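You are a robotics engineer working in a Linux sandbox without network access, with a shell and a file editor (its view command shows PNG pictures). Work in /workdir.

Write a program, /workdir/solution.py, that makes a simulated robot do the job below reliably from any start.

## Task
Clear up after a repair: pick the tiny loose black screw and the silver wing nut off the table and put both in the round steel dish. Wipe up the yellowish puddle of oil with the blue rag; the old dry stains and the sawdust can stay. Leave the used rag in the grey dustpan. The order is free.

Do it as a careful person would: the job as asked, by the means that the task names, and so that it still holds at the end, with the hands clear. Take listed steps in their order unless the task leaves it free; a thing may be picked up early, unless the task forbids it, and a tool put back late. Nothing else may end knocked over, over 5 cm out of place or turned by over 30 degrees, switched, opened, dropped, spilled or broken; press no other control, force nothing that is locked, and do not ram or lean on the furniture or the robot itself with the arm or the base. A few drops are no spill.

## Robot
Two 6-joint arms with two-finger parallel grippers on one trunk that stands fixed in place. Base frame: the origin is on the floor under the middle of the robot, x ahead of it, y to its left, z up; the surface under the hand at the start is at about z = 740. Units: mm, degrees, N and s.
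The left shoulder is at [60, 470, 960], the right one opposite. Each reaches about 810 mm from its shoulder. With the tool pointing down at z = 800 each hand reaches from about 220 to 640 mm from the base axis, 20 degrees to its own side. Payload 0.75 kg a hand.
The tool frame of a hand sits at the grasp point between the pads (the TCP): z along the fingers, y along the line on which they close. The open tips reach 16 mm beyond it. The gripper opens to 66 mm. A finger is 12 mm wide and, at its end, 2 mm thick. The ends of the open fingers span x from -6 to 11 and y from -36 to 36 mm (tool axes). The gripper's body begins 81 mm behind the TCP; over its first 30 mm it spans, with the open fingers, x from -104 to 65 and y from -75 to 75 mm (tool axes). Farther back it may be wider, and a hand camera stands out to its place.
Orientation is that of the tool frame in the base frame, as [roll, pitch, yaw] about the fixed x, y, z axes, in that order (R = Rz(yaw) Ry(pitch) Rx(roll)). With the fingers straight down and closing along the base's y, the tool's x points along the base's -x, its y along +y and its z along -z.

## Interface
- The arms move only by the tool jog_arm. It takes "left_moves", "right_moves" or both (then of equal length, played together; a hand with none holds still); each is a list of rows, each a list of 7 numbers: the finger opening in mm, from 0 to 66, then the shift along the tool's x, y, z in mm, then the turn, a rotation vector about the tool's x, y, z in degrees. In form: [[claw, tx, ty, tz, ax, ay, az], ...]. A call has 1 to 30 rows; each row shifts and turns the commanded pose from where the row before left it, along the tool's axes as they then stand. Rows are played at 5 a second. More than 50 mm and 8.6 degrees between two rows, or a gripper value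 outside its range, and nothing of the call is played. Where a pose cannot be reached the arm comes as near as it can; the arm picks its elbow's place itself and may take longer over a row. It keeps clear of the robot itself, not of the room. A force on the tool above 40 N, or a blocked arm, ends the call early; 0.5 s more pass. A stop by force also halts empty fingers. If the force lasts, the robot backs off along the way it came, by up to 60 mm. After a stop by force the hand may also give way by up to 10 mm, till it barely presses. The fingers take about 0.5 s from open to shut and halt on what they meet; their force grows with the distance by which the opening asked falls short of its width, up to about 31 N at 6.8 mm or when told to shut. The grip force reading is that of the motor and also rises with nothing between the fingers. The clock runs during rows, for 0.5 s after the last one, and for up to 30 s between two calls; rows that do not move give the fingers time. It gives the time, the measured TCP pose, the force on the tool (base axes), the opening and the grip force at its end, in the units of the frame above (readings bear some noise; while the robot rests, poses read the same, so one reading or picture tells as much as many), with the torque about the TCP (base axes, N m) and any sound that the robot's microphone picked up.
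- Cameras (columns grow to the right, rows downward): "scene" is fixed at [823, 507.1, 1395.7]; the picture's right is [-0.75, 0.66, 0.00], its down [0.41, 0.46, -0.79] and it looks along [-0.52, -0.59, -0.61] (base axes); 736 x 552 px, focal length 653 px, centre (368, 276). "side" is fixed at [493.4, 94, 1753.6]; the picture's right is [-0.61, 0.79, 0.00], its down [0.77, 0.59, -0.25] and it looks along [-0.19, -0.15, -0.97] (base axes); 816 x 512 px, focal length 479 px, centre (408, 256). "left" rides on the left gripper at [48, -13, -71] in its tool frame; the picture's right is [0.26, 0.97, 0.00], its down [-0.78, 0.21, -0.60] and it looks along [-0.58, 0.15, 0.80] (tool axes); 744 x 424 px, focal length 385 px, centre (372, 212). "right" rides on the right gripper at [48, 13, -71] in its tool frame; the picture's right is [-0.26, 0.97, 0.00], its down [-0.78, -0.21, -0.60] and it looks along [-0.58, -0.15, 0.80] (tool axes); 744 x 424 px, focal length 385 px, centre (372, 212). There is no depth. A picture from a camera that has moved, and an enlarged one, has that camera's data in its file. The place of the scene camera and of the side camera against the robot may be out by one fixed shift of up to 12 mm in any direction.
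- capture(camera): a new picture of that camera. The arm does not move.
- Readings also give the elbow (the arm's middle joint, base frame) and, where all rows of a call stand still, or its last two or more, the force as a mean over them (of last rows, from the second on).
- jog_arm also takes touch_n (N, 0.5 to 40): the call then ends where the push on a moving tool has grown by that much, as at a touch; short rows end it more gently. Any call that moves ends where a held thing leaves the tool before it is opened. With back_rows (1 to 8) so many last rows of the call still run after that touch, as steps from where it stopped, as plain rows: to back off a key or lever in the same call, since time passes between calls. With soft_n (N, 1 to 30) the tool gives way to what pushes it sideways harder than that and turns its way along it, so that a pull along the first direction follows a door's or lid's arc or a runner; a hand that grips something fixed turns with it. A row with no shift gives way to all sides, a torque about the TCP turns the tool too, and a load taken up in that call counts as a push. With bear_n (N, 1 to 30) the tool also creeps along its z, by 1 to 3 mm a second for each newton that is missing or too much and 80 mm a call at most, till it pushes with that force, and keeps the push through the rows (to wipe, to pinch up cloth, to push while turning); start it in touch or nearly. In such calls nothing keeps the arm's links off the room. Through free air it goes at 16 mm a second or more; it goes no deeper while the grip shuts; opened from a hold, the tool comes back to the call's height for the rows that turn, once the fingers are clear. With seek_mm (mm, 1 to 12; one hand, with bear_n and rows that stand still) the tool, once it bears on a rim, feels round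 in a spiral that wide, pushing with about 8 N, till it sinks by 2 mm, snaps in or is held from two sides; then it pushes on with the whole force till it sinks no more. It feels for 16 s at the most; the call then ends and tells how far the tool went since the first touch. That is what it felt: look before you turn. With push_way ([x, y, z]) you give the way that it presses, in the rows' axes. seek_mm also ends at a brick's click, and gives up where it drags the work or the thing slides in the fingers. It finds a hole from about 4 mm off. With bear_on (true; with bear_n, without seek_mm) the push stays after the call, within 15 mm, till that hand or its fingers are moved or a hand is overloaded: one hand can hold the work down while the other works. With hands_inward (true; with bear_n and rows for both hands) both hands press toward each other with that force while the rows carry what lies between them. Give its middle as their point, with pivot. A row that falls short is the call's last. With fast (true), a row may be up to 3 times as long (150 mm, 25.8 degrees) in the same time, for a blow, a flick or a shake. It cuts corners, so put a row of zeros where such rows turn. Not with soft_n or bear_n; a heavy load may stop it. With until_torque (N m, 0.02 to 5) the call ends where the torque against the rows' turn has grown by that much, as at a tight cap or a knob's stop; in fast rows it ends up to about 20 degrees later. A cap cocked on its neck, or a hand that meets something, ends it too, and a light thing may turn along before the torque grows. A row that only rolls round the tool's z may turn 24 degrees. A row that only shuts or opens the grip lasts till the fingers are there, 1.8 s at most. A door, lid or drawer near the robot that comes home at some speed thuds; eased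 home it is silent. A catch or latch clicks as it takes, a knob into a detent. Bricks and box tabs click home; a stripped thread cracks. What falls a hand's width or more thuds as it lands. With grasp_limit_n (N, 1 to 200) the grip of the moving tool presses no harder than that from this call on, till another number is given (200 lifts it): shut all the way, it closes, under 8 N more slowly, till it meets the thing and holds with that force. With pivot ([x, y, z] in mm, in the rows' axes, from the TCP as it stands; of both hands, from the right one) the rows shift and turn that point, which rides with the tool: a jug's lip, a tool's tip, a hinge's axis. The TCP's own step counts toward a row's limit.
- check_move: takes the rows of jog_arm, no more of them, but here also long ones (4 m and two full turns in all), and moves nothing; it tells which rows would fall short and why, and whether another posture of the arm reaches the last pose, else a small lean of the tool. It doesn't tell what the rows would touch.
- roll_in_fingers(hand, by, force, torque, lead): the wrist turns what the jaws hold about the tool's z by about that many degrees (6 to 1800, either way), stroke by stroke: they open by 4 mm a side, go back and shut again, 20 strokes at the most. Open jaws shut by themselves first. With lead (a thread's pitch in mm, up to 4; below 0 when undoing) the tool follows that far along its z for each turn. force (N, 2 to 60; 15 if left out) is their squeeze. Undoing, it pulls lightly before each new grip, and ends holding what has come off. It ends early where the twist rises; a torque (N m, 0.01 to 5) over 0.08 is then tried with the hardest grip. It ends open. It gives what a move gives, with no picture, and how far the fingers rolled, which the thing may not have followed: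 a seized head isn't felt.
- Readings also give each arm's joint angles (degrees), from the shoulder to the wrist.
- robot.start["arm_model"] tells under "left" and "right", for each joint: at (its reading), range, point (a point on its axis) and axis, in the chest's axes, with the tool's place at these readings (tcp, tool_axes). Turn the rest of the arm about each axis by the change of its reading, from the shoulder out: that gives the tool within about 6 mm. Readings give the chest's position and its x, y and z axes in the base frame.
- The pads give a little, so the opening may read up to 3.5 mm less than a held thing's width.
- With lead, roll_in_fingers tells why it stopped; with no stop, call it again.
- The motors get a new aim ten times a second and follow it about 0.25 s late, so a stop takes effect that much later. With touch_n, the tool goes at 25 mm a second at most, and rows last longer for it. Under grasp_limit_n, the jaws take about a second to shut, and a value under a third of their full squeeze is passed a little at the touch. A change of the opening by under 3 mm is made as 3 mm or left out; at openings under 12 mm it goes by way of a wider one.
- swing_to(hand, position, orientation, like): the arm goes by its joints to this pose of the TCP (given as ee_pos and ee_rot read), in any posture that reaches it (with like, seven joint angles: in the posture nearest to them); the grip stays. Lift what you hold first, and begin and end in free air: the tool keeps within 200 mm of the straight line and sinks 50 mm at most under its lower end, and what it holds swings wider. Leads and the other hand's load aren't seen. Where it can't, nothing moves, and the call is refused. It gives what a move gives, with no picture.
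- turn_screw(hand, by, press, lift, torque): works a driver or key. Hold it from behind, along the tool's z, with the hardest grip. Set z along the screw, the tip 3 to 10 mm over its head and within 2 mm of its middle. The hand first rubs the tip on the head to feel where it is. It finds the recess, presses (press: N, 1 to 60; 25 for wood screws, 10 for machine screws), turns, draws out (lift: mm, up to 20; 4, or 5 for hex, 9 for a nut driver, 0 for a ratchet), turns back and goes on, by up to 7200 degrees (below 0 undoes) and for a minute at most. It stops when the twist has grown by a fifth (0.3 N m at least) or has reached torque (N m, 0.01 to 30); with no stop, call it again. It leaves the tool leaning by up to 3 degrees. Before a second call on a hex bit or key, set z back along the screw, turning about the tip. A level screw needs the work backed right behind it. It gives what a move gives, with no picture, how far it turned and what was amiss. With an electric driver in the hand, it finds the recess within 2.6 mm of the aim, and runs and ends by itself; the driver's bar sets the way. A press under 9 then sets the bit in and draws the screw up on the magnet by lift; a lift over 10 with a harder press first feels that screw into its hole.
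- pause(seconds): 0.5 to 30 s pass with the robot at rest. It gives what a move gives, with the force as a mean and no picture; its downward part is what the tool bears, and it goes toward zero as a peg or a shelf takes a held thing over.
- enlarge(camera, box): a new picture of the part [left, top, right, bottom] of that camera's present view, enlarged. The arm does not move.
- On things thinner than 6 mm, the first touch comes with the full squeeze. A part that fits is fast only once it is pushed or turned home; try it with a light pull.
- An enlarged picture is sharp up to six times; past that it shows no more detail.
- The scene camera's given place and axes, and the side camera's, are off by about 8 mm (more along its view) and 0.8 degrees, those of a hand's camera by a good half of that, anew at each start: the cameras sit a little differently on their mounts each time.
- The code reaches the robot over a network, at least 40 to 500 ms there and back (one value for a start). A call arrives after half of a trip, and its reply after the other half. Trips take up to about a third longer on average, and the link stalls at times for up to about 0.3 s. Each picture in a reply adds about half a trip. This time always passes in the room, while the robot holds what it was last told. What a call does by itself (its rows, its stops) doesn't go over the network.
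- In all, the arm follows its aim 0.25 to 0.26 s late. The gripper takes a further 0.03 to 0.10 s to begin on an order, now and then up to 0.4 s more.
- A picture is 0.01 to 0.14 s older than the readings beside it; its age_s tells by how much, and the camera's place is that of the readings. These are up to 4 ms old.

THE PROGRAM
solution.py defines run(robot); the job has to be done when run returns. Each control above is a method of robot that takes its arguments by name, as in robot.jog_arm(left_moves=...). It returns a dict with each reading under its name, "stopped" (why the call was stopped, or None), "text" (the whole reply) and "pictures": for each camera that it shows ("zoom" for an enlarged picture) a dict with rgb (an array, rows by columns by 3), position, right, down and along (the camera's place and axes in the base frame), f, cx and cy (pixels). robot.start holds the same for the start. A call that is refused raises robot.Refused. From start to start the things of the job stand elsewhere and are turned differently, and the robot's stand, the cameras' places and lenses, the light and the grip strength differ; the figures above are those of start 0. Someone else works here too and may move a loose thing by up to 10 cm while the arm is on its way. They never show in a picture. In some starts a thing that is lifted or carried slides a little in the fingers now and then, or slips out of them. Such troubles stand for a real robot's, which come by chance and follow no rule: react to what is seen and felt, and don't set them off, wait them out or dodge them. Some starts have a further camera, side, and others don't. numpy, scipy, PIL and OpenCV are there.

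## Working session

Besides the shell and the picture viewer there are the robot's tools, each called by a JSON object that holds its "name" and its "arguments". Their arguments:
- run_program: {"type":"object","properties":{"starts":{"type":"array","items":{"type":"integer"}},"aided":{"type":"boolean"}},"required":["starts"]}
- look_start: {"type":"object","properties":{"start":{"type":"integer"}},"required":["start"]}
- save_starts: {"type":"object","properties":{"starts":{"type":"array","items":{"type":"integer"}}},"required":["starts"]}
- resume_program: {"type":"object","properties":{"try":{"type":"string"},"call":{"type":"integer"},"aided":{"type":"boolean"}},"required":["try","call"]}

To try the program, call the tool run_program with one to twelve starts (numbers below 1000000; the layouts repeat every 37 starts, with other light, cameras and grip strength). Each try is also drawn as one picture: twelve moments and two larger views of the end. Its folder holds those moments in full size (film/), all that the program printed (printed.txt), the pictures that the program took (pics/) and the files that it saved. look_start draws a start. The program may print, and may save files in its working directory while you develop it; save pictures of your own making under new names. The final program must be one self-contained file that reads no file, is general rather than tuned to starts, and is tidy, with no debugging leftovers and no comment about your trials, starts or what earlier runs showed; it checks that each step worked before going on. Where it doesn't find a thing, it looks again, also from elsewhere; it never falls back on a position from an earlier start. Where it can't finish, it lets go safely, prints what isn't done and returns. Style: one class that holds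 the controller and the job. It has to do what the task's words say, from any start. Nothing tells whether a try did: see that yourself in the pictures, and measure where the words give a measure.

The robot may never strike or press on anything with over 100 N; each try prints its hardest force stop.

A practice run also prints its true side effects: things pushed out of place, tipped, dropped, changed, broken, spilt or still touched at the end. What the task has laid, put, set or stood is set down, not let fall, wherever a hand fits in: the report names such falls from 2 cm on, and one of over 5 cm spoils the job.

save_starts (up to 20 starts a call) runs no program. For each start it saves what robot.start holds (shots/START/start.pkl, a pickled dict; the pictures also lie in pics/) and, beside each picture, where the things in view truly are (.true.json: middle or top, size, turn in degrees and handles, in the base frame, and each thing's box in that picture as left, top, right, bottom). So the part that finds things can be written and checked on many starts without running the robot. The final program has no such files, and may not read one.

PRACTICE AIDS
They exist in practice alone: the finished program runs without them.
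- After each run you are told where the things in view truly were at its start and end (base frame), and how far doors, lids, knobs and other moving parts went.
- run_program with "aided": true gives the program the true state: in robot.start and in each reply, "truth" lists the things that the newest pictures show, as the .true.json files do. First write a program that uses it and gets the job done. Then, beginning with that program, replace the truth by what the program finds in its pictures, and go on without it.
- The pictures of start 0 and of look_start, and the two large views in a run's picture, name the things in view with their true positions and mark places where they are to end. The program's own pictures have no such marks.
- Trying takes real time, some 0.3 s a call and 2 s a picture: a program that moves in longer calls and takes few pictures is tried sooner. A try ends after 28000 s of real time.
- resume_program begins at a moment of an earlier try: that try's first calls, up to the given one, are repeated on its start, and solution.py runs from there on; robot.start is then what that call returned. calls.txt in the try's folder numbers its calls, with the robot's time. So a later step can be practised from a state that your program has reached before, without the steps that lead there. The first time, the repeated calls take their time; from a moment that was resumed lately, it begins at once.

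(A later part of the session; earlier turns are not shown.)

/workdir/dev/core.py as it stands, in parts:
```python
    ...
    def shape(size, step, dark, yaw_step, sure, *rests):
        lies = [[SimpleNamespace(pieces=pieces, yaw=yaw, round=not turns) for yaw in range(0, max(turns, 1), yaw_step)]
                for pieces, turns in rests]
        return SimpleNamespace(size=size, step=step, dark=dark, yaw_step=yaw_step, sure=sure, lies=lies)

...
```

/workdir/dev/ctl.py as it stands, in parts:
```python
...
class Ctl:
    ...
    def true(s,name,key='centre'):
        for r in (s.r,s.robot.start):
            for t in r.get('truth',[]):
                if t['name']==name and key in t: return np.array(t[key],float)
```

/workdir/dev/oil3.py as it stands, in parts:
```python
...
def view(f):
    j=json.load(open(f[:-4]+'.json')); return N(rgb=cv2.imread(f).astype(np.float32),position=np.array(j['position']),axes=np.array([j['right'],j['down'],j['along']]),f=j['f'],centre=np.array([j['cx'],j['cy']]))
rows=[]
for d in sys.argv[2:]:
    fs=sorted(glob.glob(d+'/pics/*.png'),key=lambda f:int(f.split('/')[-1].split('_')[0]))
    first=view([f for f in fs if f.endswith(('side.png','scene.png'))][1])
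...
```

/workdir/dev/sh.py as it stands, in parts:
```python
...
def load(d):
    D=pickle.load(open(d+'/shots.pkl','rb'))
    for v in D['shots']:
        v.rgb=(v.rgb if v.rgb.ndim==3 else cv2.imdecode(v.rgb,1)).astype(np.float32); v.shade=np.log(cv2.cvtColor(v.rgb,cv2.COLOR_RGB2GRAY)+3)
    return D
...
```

View /workdir/view/a.png

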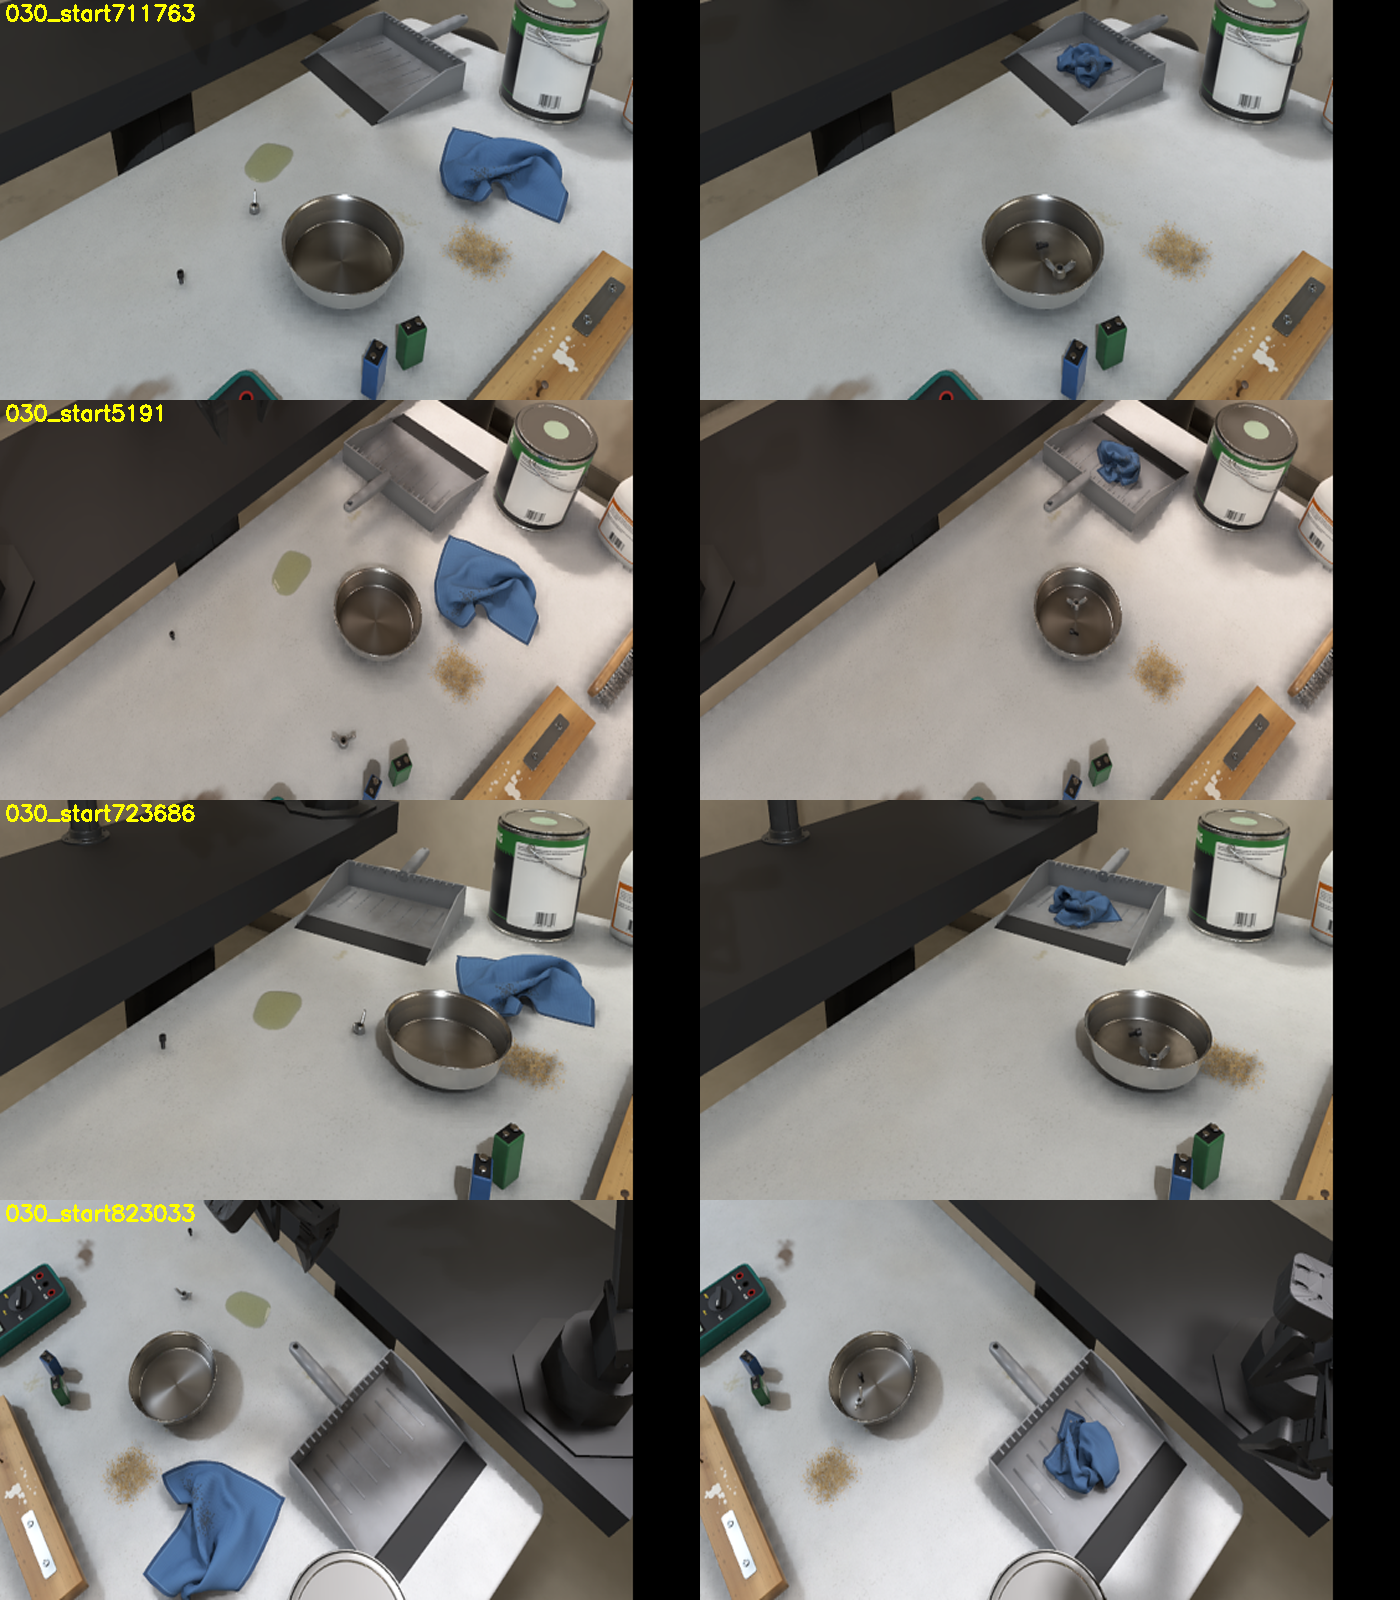

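View /workdir/view/b.png

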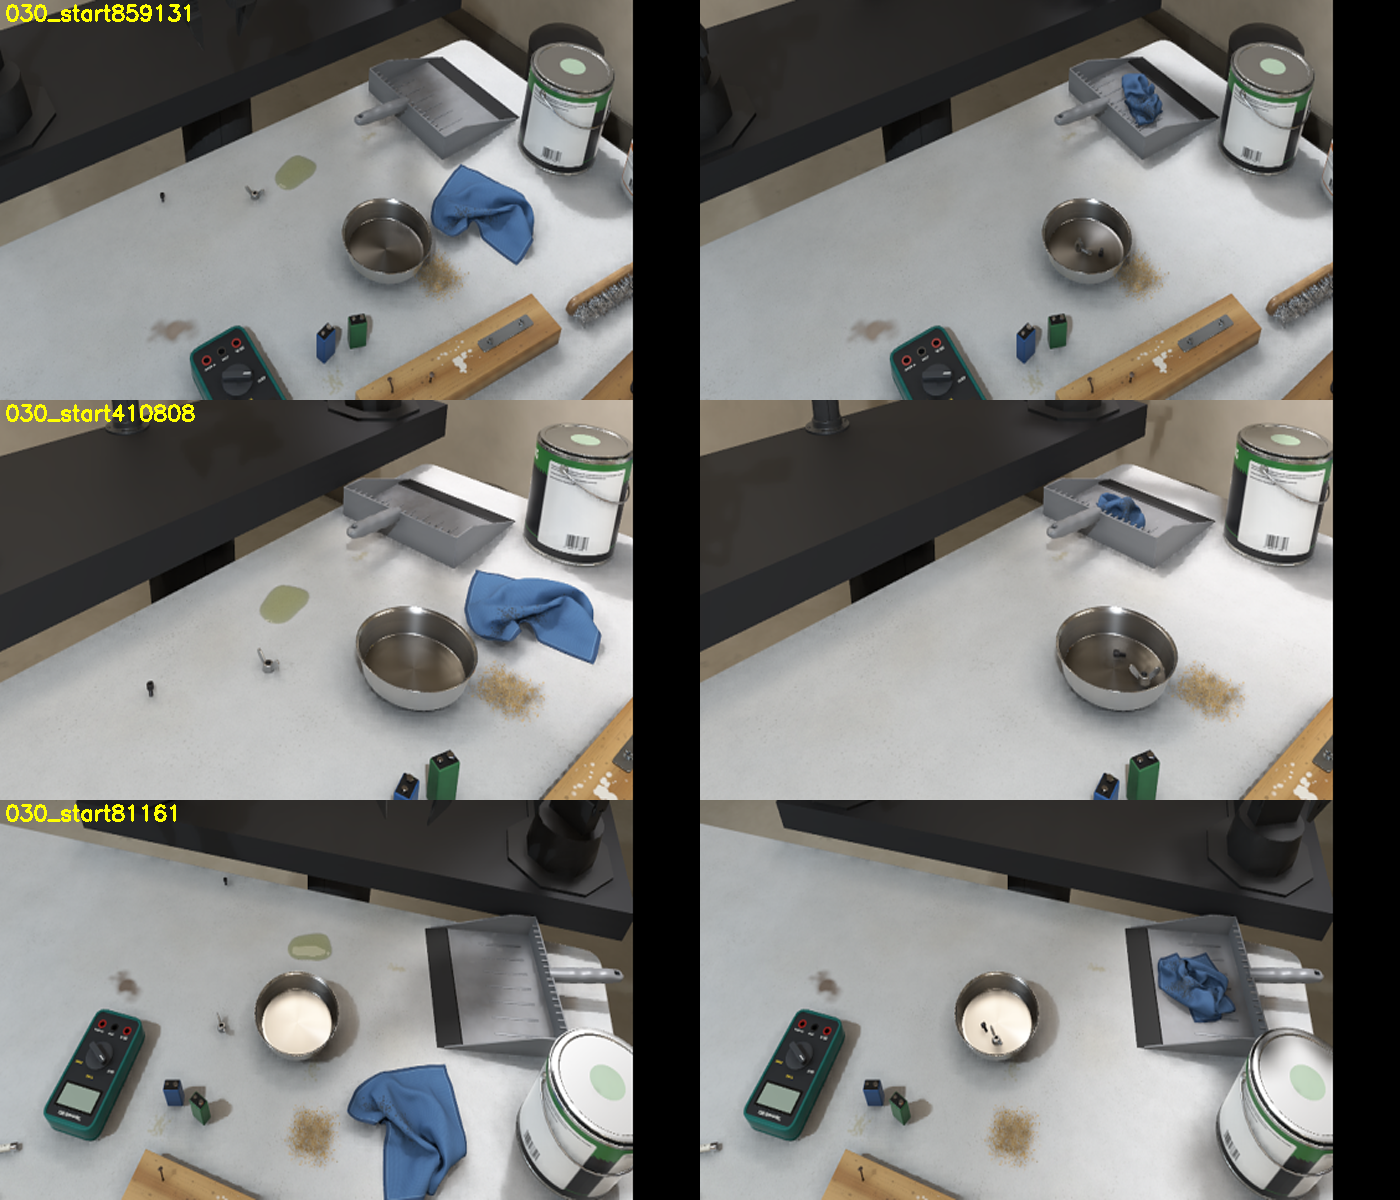

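View /workdir/view/c.png

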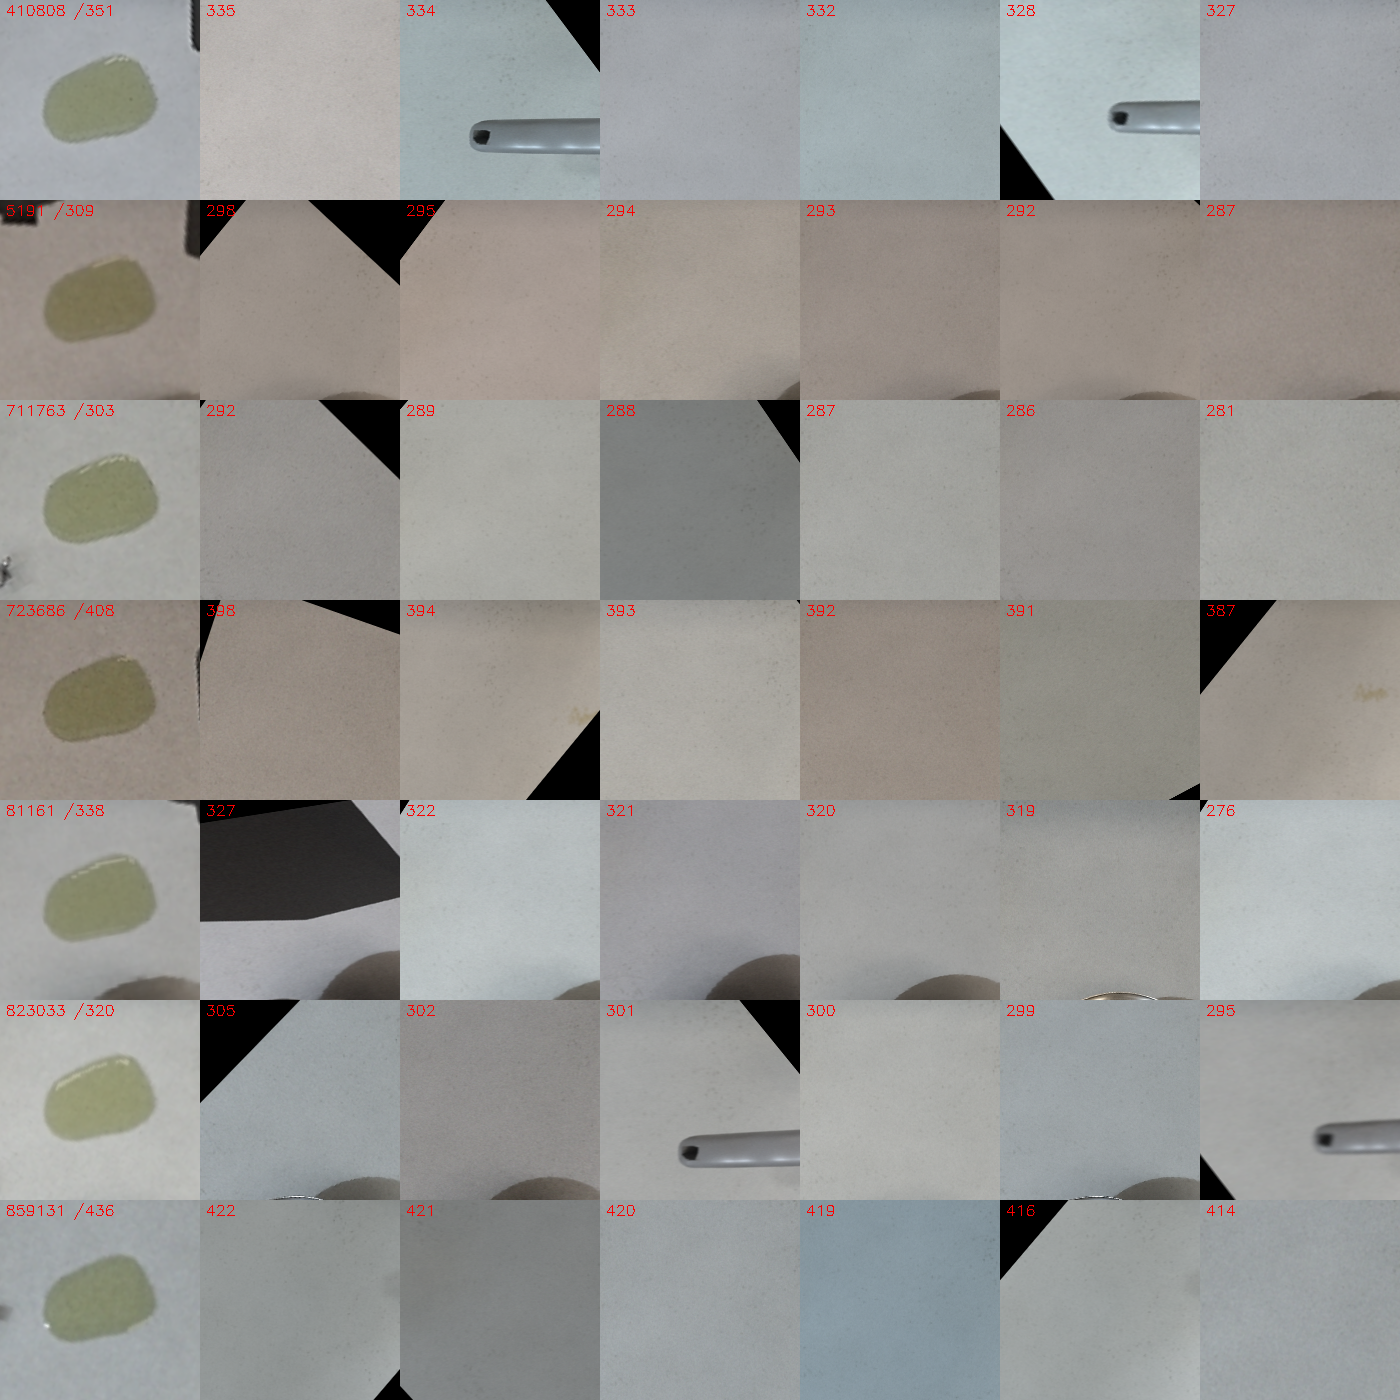

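```bash
cd /workdir; cat > dev/hand.py <<'E'
import sys,glob,json,cv2,numpy as np
d=sys.argv[1]; fs=sorted(glob.glob(d+'/pics/*.png'),key=lambda f:int(f.split('/')[-1].split('_')[0])); T={l.split()[0]:l.split()[1] for l in open(d+'/calls.txt') if l.split()[0].isdigit()}
ims=[]
for f in fs[4:]:
    j=json.load(open(f[:-4]+'.json'))
    if j['position'][2]<935:
        im=cv2.imread(f); s=min(300/im.shape[1],220/im.shape[0]); im=cv2.resize(im,None,fx=s,fy=s,interpolation=cv2.INTER_AREA); t=np.zeros((220,300,3),np.uint8); t[:im.shape[0],:im.shape[1]]=im[:220,:300]
        cv2.putText(t,f.split('/')[-1][:3]+' %s'%np.round(j['position']).astype(int),(3,14),0,.45,(0,0,255),1); ims.append(t)
print(len(ims)); ims+=[0*ims[0]]*(-len(ims)%5)
cv2.imwrite(sys.argv[2],np.vstack([np.hstack(ims[i:i+5]) for i in range(0,len(ims),5)]))
E
python dev/hand.py runs/030_start859131 view/a.png
```

```text
11
```

View /workdir/view/a.png

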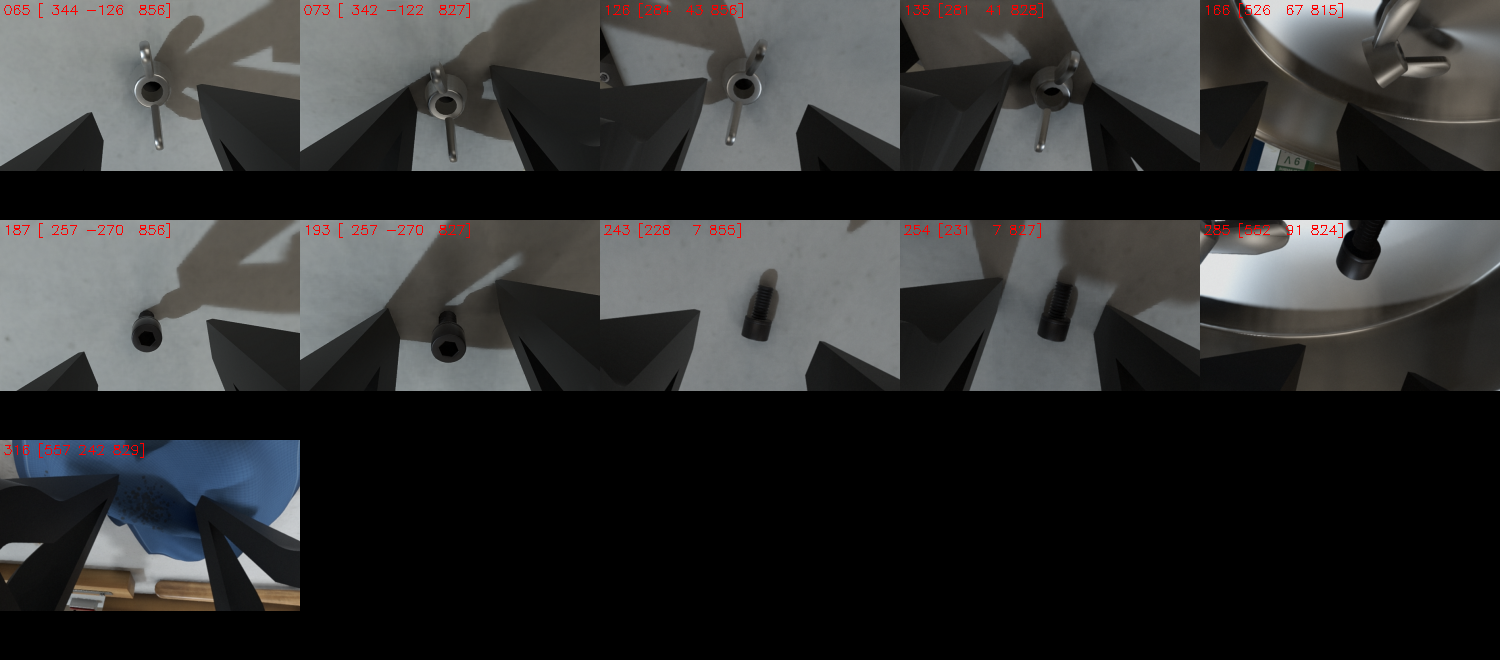

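{"name": "run_program", "arguments": {"starts": [376897,431967,372184,584004,845472,383965]}}

```text
start 376897: the program ran to its end; ended at 315 s after 280 calls; force stops 0; side effects: none; picture: runs/031_start376897/film.png
truly, at the start (base frame, mm): hex socket screw middle [251.0, -261.0, 748.0], turned -146.0 degrees; steel parts dish middle [544.0, -4.0, 761.0], turned 177.0 degrees; wing nut middle [474.0, -140.0, 750.0], turned -52.0 degrees; shop rag middle [597.0, 187.0, 751.0], its own corners [[625.0, 214.0, 741.0], [697.0, 154.0, 741.0], [606.0, 78.0, 765.0], [479.0, 230.0, 741.0]], 54% lying open; dustpan top [322.0, 329.0, 745.0], turned 85.0 degrees; dustpan middle [319.0, 291.0, 772.0], turned 85.0 degrees; nine-volt battery middle [650.0, -200.0, 764.0], turned -76.0 degrees; nine-volt battery middle [660.0, -150.0, 764.0], turned -111.0 degrees; multimeter dial middle [636.0, -340.0, 779.0], turned to -60.0 degrees (shut -60.0, open 60.0)
truly, at the end (base frame, mm): hex socket screw middle [523.0, 7.0, 758.0], turned -62.0 degrees; steel parts dish middle [543.0, -3.0, 761.0], turned 177.0 degrees; wing nut middle [566.0, -18.0, 764.0], turned 51.0 degrees; shop rag middle [318.0, 335.0, 755.0], its own corners [[305.0, 362.0, 745.0], [400.0, 331.0, 746.0], [230.0, 283.0, 747.0], [282.0, 385.0, 746.0]], 29% lying open; dustpan top [322.0, 329.0, 745.0], turned 85.0 degrees; lid middle [550.0, 420.0, 899.0], turned -90.0 degrees; dustpan middle [319.0, 291.0, 772.0], turned 85.0 degrees; paint tin middle [550.0, 420.0, 818.0], turned -90.0 degrees
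truly, parts that move: multimeter dial turns from -60 (shut) to 60 (open) degrees: -60 at the start, -60 to -60 on the way, -60 at the end; degreaser bottle trigger turns from 0 (shut) to 20 (open) degrees: -0 at the start, -0 to -0 on the way, -0 at the end
Done.

start 431967: the program ran to its end; ended at 1015 s after 746 calls; force stops 0; side effects: none; picture: runs/031_start431967/film.png
truly, at the start (base frame, mm): steel parts dish middle [618.0, -94.0, 761.0], turned -1.0 degrees; wing nut middle [507.0, -97.0, 750.0], turned -18.0 degrees; shop rag middle [597.0, 137.0, 751.0], its own corners [[625.0, 164.0, 741.0], [697.0, 104.0, 741.0], [606.0, 29.0, 765.0], [479.0, 180.0, 741.0]], 54% lying open; dustpan top [330.0, 240.0, 745.0], turned 90.0 degrees; dustpan middle [330.0, 202.0, 772.0], turned 90.0 degrees; lid middle [550.0, 370.0, 899.0], turned -90.0 degrees; paint tin middle [550.0, 370.0, 818.0], turned -90.0 degrees; nine-volt battery middle [660.0, -200.0, 764.0], turned -111.0 degrees; nine-volt battery middle [650.0, -250.0, 764.0], turned -76.0 degrees
truly, at the end (base frame, mm): hex socket screw middle [215.0, -324.0, 748.0], turned -163.0 degrees; steel parts dish middle [618.0, -94.0, 761.0], turned -1.0 degrees; wing nut middle [609.0, -73.0, 764.0], turned 35.0 degrees; shop rag middle [332.0, 245.0, 757.0], its own corners [[359.0, 305.0, 755.0], [356.0, 245.0, 745.0], [317.0, 206.0, 744.0], [280.0, 289.0, 746.0]], 19% lying open; dustpan top [330.0, 240.0, 745.0], turned 90.0 degrees; lid middle [550.0, 370.0, 899.0], turned -90.0 degrees; paint tin middle [550.0, 370.0, 818.0], turned -90.0 degrees; dustpan middle [330.0, 202.0, 772.0], turned 90.0 degrees
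truly, parts that move: degreaser bottle trigger turns from 0 (shut) to 20 (open) degrees: -0 at the start, -0 to -0 on the way, -0 at the end; multimeter dial turns from -60 (shut) to 60 (open) degrees: -60 at the start, -60 to -60 on the way, -60 at the end
Not done: the screw is not in the dish.

start 372184: the program ran to its end; ended at 443 s after 334 calls; force stops 0; side effects: none; picture: runs/031_start372184/film.png
truly, at the start (base frame, mm): hex socket screw middle [352.0, -138.0, 748.0], turned -180.0 degrees; steel parts dish middle [594.0, 54.0, 761.0], turned 90.0 degrees; wing nut middle [474.0, -9.0, 750.0], turned 8.0 degrees; shop rag middle [647.0, 287.0, 751.0], its own corners [[675.0, 314.0, 741.0], [747.0, 254.0, 741.0], [656.0, 178.0, 765.0], [530.0, 330.0, 741.0]], 54% lying open; dustpan top [344.0, 386.0, 745.0], turned -103.0 degrees; dustpan middle [352.0, 423.0, 772.0], turned -103.0 degrees; nine-volt battery middle [700.0, -100.0, 764.0], turned -76.0 degrees; nine-volt battery middle [710.0, -50.0, 764.0], turned -111.0 degrees; multimeter dial middle [686.0, -240.0, 779.0], turned to -60.0 degrees (shut -60.0, open 60.0)
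truly, at the end (base frame, mm): hex socket screw middle [576.0, 37.0, 758.0], turned -129.0 degrees; steel parts dish middle [594.0, 54.0, 761.0], turned 90.0 degrees; wing nut middle [612.0, 71.0, 764.0], turned -44.0 degrees; shop rag middle [347.0, 413.0, 757.0], its own corners [[333.0, 414.0, 744.0], [393.0, 446.0, 745.0], [331.0, 382.0, 751.0], [303.0, 352.0, 745.0]], 18% lying open; dustpan top [344.0, 386.0, 745.0], turned -103.0 degrees; dustpan middle [352.0, 423.0, 772.0], turned -103.0 degrees; lid middle [600.0, 520.0, 899.0], turned -90.0 degrees; paint tin middle [600.0, 520.0, 818.0], turned -90.0 degrees
truly, parts that move: multimeter dial turns from -60 (shut) to 60 (open) degrees: -60 at the start, -60 to -60 on the way, -60 at the end; degreaser bottle trigger turns from 0 (shut) to 20 (open) degrees: -0 at the start, -0 to -0 on the way, -0 at the end
Done.

start 584004: the program ran to its end; ended at 391 s after 278 calls; force stops 0; side effects: none; picture: runs/031_start584004/film.png
truly, at the start (base frame, mm): hex socket screw middle [247.0, -265.0, 748.0], turned -144.0 degrees; steel parts dish middle [595.0, -37.0, 761.0], turned -76.0 degrees; wing nut middle [588.0, -160.0, 750.0], turned -95.0 degrees; shop rag middle [647.0, 187.0, 751.0], its own corners [[675.0, 214.0, 741.0], [747.0, 154.0, 741.0], [656.0, 79.0, 765.0], [529.0, 230.0, 741.0]], 54% lying open; dustpan top [380.0, 290.0, 745.0], turned 90.0 degrees; dustpan middle [380.0, 252.0, 772.0], turned 90.0 degrees
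truly, at the end (base frame, mm): hex socket screw middle [582.0, -27.0, 758.0], turned -64.0 degrees; steel parts dish middle [595.0, -37.0, 761.0], turned -76.0 degrees; wing nut middle [614.0, -53.0, 764.0], turned -133.0 degrees; shop rag middle [377.0, 295.0, 755.0], its own corners [[362.0, 352.0, 748.0], [416.0, 285.0, 744.0], [292.0, 255.0, 746.0], [308.0, 325.0, 746.0]], 27% lying open; dustpan top [380.0, 290.0, 745.0], turned 90.0 degrees; lid middle [600.0, 420.0, 899.0], turned -90.0 degrees; dustpan middle [380.0, 252.0, 772.0], turned 90.0 degrees; paint tin middle [600.0, 420.0, 818.0], turned -90.0 degrees
truly, parts that move: multimeter dial turns from -60 (shut) to 60 (open) degrees: -60 at the start, -60 to -60 on the way, -60 at the end; degreaser bottle trigger turns from 0 (shut) to 20 (open) degrees: -0 at the start, -0 to -0 on the way, -0 at the end
Done.

start 845472: the program ran to its end; ended at 385 s after 252 calls; force stops 0; side effects: none; picture: runs/031_start845472/film.png
truly, at the start (base frame, mm): steel parts dish middle [592.0, -122.0, 761.0], turned 94.0 degrees; wing nut middle [474.0, -26.0, 750.0], turned 126.0 degrees; shop rag middle [647.0, 237.0, 751.0], its own corners [[675.0, 264.0, 741.0], [747.0, 204.0, 741.0], [656.0, 128.0, 765.0], [530.0, 280.0, 741.0]], 54% lying open; dustpan top [339.0, 347.0, 745.0], turned 102.0 degrees; dustpan middle [347.0, 310.0, 772.0], turned 102.0 degrees; multimeter dial middle [686.0, -290.0, 779.0], turned to -60.0 degrees (shut -60.0, open 60.0); nine-volt battery middle [700.0, -150.0, 764.0], turned -76.0 degrees; nine-volt battery middle [710.0, -100.0, 764.0], turned -111.0 degrees; multimeter middle [700.0, -290.0, 757.0], turned -90.0 degrees;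 lid middle [600.0, 470.0, 899.0], turned -90.0 degrees
truly, at the end (base frame, mm): hex socket screw middle [574.0, -107.0, 758.0], turned 101.0 degrees; steel parts dish middle [592.0, -122.0, 761.0], turned 94.0 degrees; wing nut middle [606.0, -142.0, 764.0], turned 29.0 degrees; shop rag middle [359.0, 357.0, 757.0], its own corners [[352.0, 388.0, 745.0], [445.0, 400.0, 746.0], [327.0, 300.0, 744.0], [285.0, 391.0, 746.0]], 27% lying open; dustpan top [339.0, 347.0, 745.0], turned 102.0 degrees; lid middle [600.0, 470.0, 899.0], turned -90.0 degrees; dustpan middle [347.0, 310.0, 772.0], turned 102.0 degrees; paint tin middle [600.0, 470.0, 818.0], turned -90.0 degrees
truly, parts that move: multimeter dial turns from -60 (shut) to 60 (open) degrees: -60 at the start, -60 to -60 on the way, -60 at the end; degreaser bottle trigger turns from 0 (shut) to 20 (open) degrees: -0 at the start, -0 to -0 on the way, -0 at the end
Done.

start 383965: the program ran to its end; ended at 505 s after 330 calls; force stops 0; side effects: none; picture: runs/031_start383965/film.png
truly, at the start (base frame, mm): hex socket screw middle [325.0, -102.0, 748.0], turned 22.0 degrees; steel parts dish middle [569.0, 60.0, 761.0], turned 11.0 degrees; wing nut middle [446.0, -74.0, 750.0], turned -21.0 degrees; shop rag middle [647.0, 287.0, 751.0], its own corners [[675.0, 314.0, 741.0], [747.0, 254.0, 741.0], [656.0, 179.0, 765.0], [529.0, 330.0, 741.0]], 54% lying open; dustpan top [356.0, 421.0, 745.0], turned 75.0 degrees; dustpan middle [346.0, 384.0, 772.0], turned 75.0 degrees; lid middle [600.0, 520.0, 899.0], turned -90.0 degrees; paint tin middle [600.0, 520.0, 818.0], turned -90.0 degrees; nine-volt battery middle [700.0, -100.0, 764.0], turned -76.0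 degrees; nine-volt battery middle [710.0, -50.0, 764.0], turned -111.0 degrees; multimeter dial middle [686.0, -240.0, 779.0], turned to -60.0 degrees (shut -60.0, open 60.0); multimeter middle [700.0, -240.0, 757.0], turned -90.0 degrees
truly, at the end (base frame, mm): hex socket screw middle [580.0, 83.0, 762.0], turned 22.0 degrees; steel parts dish middle [569.0, 60.0, 761.0], turned 11.0 degrees; wing nut middle [604.0, 56.0, 764.0], turned 143.0 degrees; shop rag middle [360.0, 420.0, 757.0], its own corners [[363.0, 442.0, 748.0], [411.0, 426.0, 746.0], [355.0, 401.0, 746.0], [314.0, 395.0, 746.0]], 21% lying open; dustpan top [356.0, 421.0, 745.0], turned 75.0 degrees; dustpan middle [346.0, 384.0, 772.0], turned 75.0 degrees; lid middle [600.0, 520.0, 899.0], turned -90.0 degrees; paint tin middle [600.0, 520.0, 818.0], turned -90.0 degrees
truly, parts that move: multimeter dial turns from -60 (shut) to 60 (open) degrees: -60 at the start, -60 to -60 on the way, -60 at the end; degreaser bottle trigger turns from 0 (shut) to 20 (open) degrees: -0 at the start, -0 to -0 on the way, -0 at the end
Done.
```

```bash
cd /workdir; python dev/hand.py runs/031_start431967 view/a.png; awk '{print $4}' runs/031_start431967/calls.txt | uniq -c | awk '{printf "%s%s ", substr($2,1,1),$1}'; echo; ls shots | head -50 | tr '\n' ' '; python - <<'E'
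import json,glob
for f in sorted(glob.glob('/workdir/shots/1/**/*.true.json',recursive=True)):
    print(f,[ (t['name'],t.get('centre')) for t in (lambda j: j if isinstance(j,list) else j.get('things',j))(json.load(open(f))) if 'screw' in t['name']])
E
```

```text
40
s1 j1 s2 j1 s1 c2 j1 c1 j1 c1 j1 c1 j1 c1 j1 c1 j1 c1 j1 s1 j1 c1 j1 c1 j1 c1 j1 c1 j1 c1 j1 c1 j1 s1 j2 e4 j2 e4 j4 e3 j1 e3 j2 e3 j1 e4 j2 e3 j1 e3 j5 s1 e1 j5 e3 j1 e3 j4 s1 j2 e1 j3 s1 j1 e4 j4 e1 j3 s1 e1 j3 s1 j1 e4 j2 e4 j4 e1 j4 s1 e1 j3 s1 j2 e4 j2 e4 j4 e1 j4 s1 e1 j3 s1 j2 e4 j2 e4 j4 e1 j4 s1 e1 j3 s1 j2 e4 j2 e4 j4 e1 j4 s1 e1 j3 s1 j2 e4 j2 e4 j4 e1 j4 s1 e1 j3 s1 j2 e4 j2 e4 j4 e3 j1 e3 j2 e3 j1 e3 c1 j9 e3 j1 e3 j1 e3 j1 e3 j10 e3 j1 e3 j3 e3 j1 e3 j1 e3 j1 e3 j4 s1 j5 s1 j1 e8 j2 e4 j2 e8 j2 e4 j4 e1 j4 s1 e1 j3 s1 j2 e4 j2 e4 j4 e1 j3 s1 e1 j3 s1 j2 e4 j2 e4 j4 e1 j4 s1 e1 j3 s1 j2 e4 j2 e4 j4 e1 j3 s1 e1 j3 s1 j2 e4 j2 e4 j4 e1 j3 s1 e1 j3 s1 j2 e4 j2 e4 j4 e1 j5 s1 e1 j3 s1 j2 e4 j2 e4 j2 e8 j2 e4 j4 e1 j5 s1 e1 j3 s1 j2 e4 j2 e4 j4 e1 j3 s1 e1 j3 s1 j2 e4 j2 e4 j4 e1 j3 s1 e1 j3 s1 j2 e4 j2 e4 j4 e1 j3 s1 e1 j3 s1 j2 e4 j2 e4 j4 e1 j3 s1 e1 j3 s1 j2 e4 j2 e4 j4 e1 j3 s1 e1 j3 s1 j2 e4 j2 e4 j2 e8 j2 e4 
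0 1 10 1000 11 12 13 14 15 16 17 18 19 2 20 2000 21 22 23 24 25 26 27 28 29 3 30 3000 31 32 33 34 35 36 37 38 39 4 40 41 42 43 44 45 46 5 50000 6 7 700001 /workdir/shots/1/pics/000_left.true.json [('hex socket screw', [352.0, -138.0, 748.0])]
/workdir/shots/1/pics/000_right.true.json [('hex socket screw', [352.0, -138.0, 748.0])]
/workdir/shots/1/pics/000_scene.true.json [('hex socket screw', [352.0, -138.0, 748.0])]
/workdir/shots/1/pics/000_side.true.json [('hex socket screw', [352.0, -138.0, 748.0])]
```

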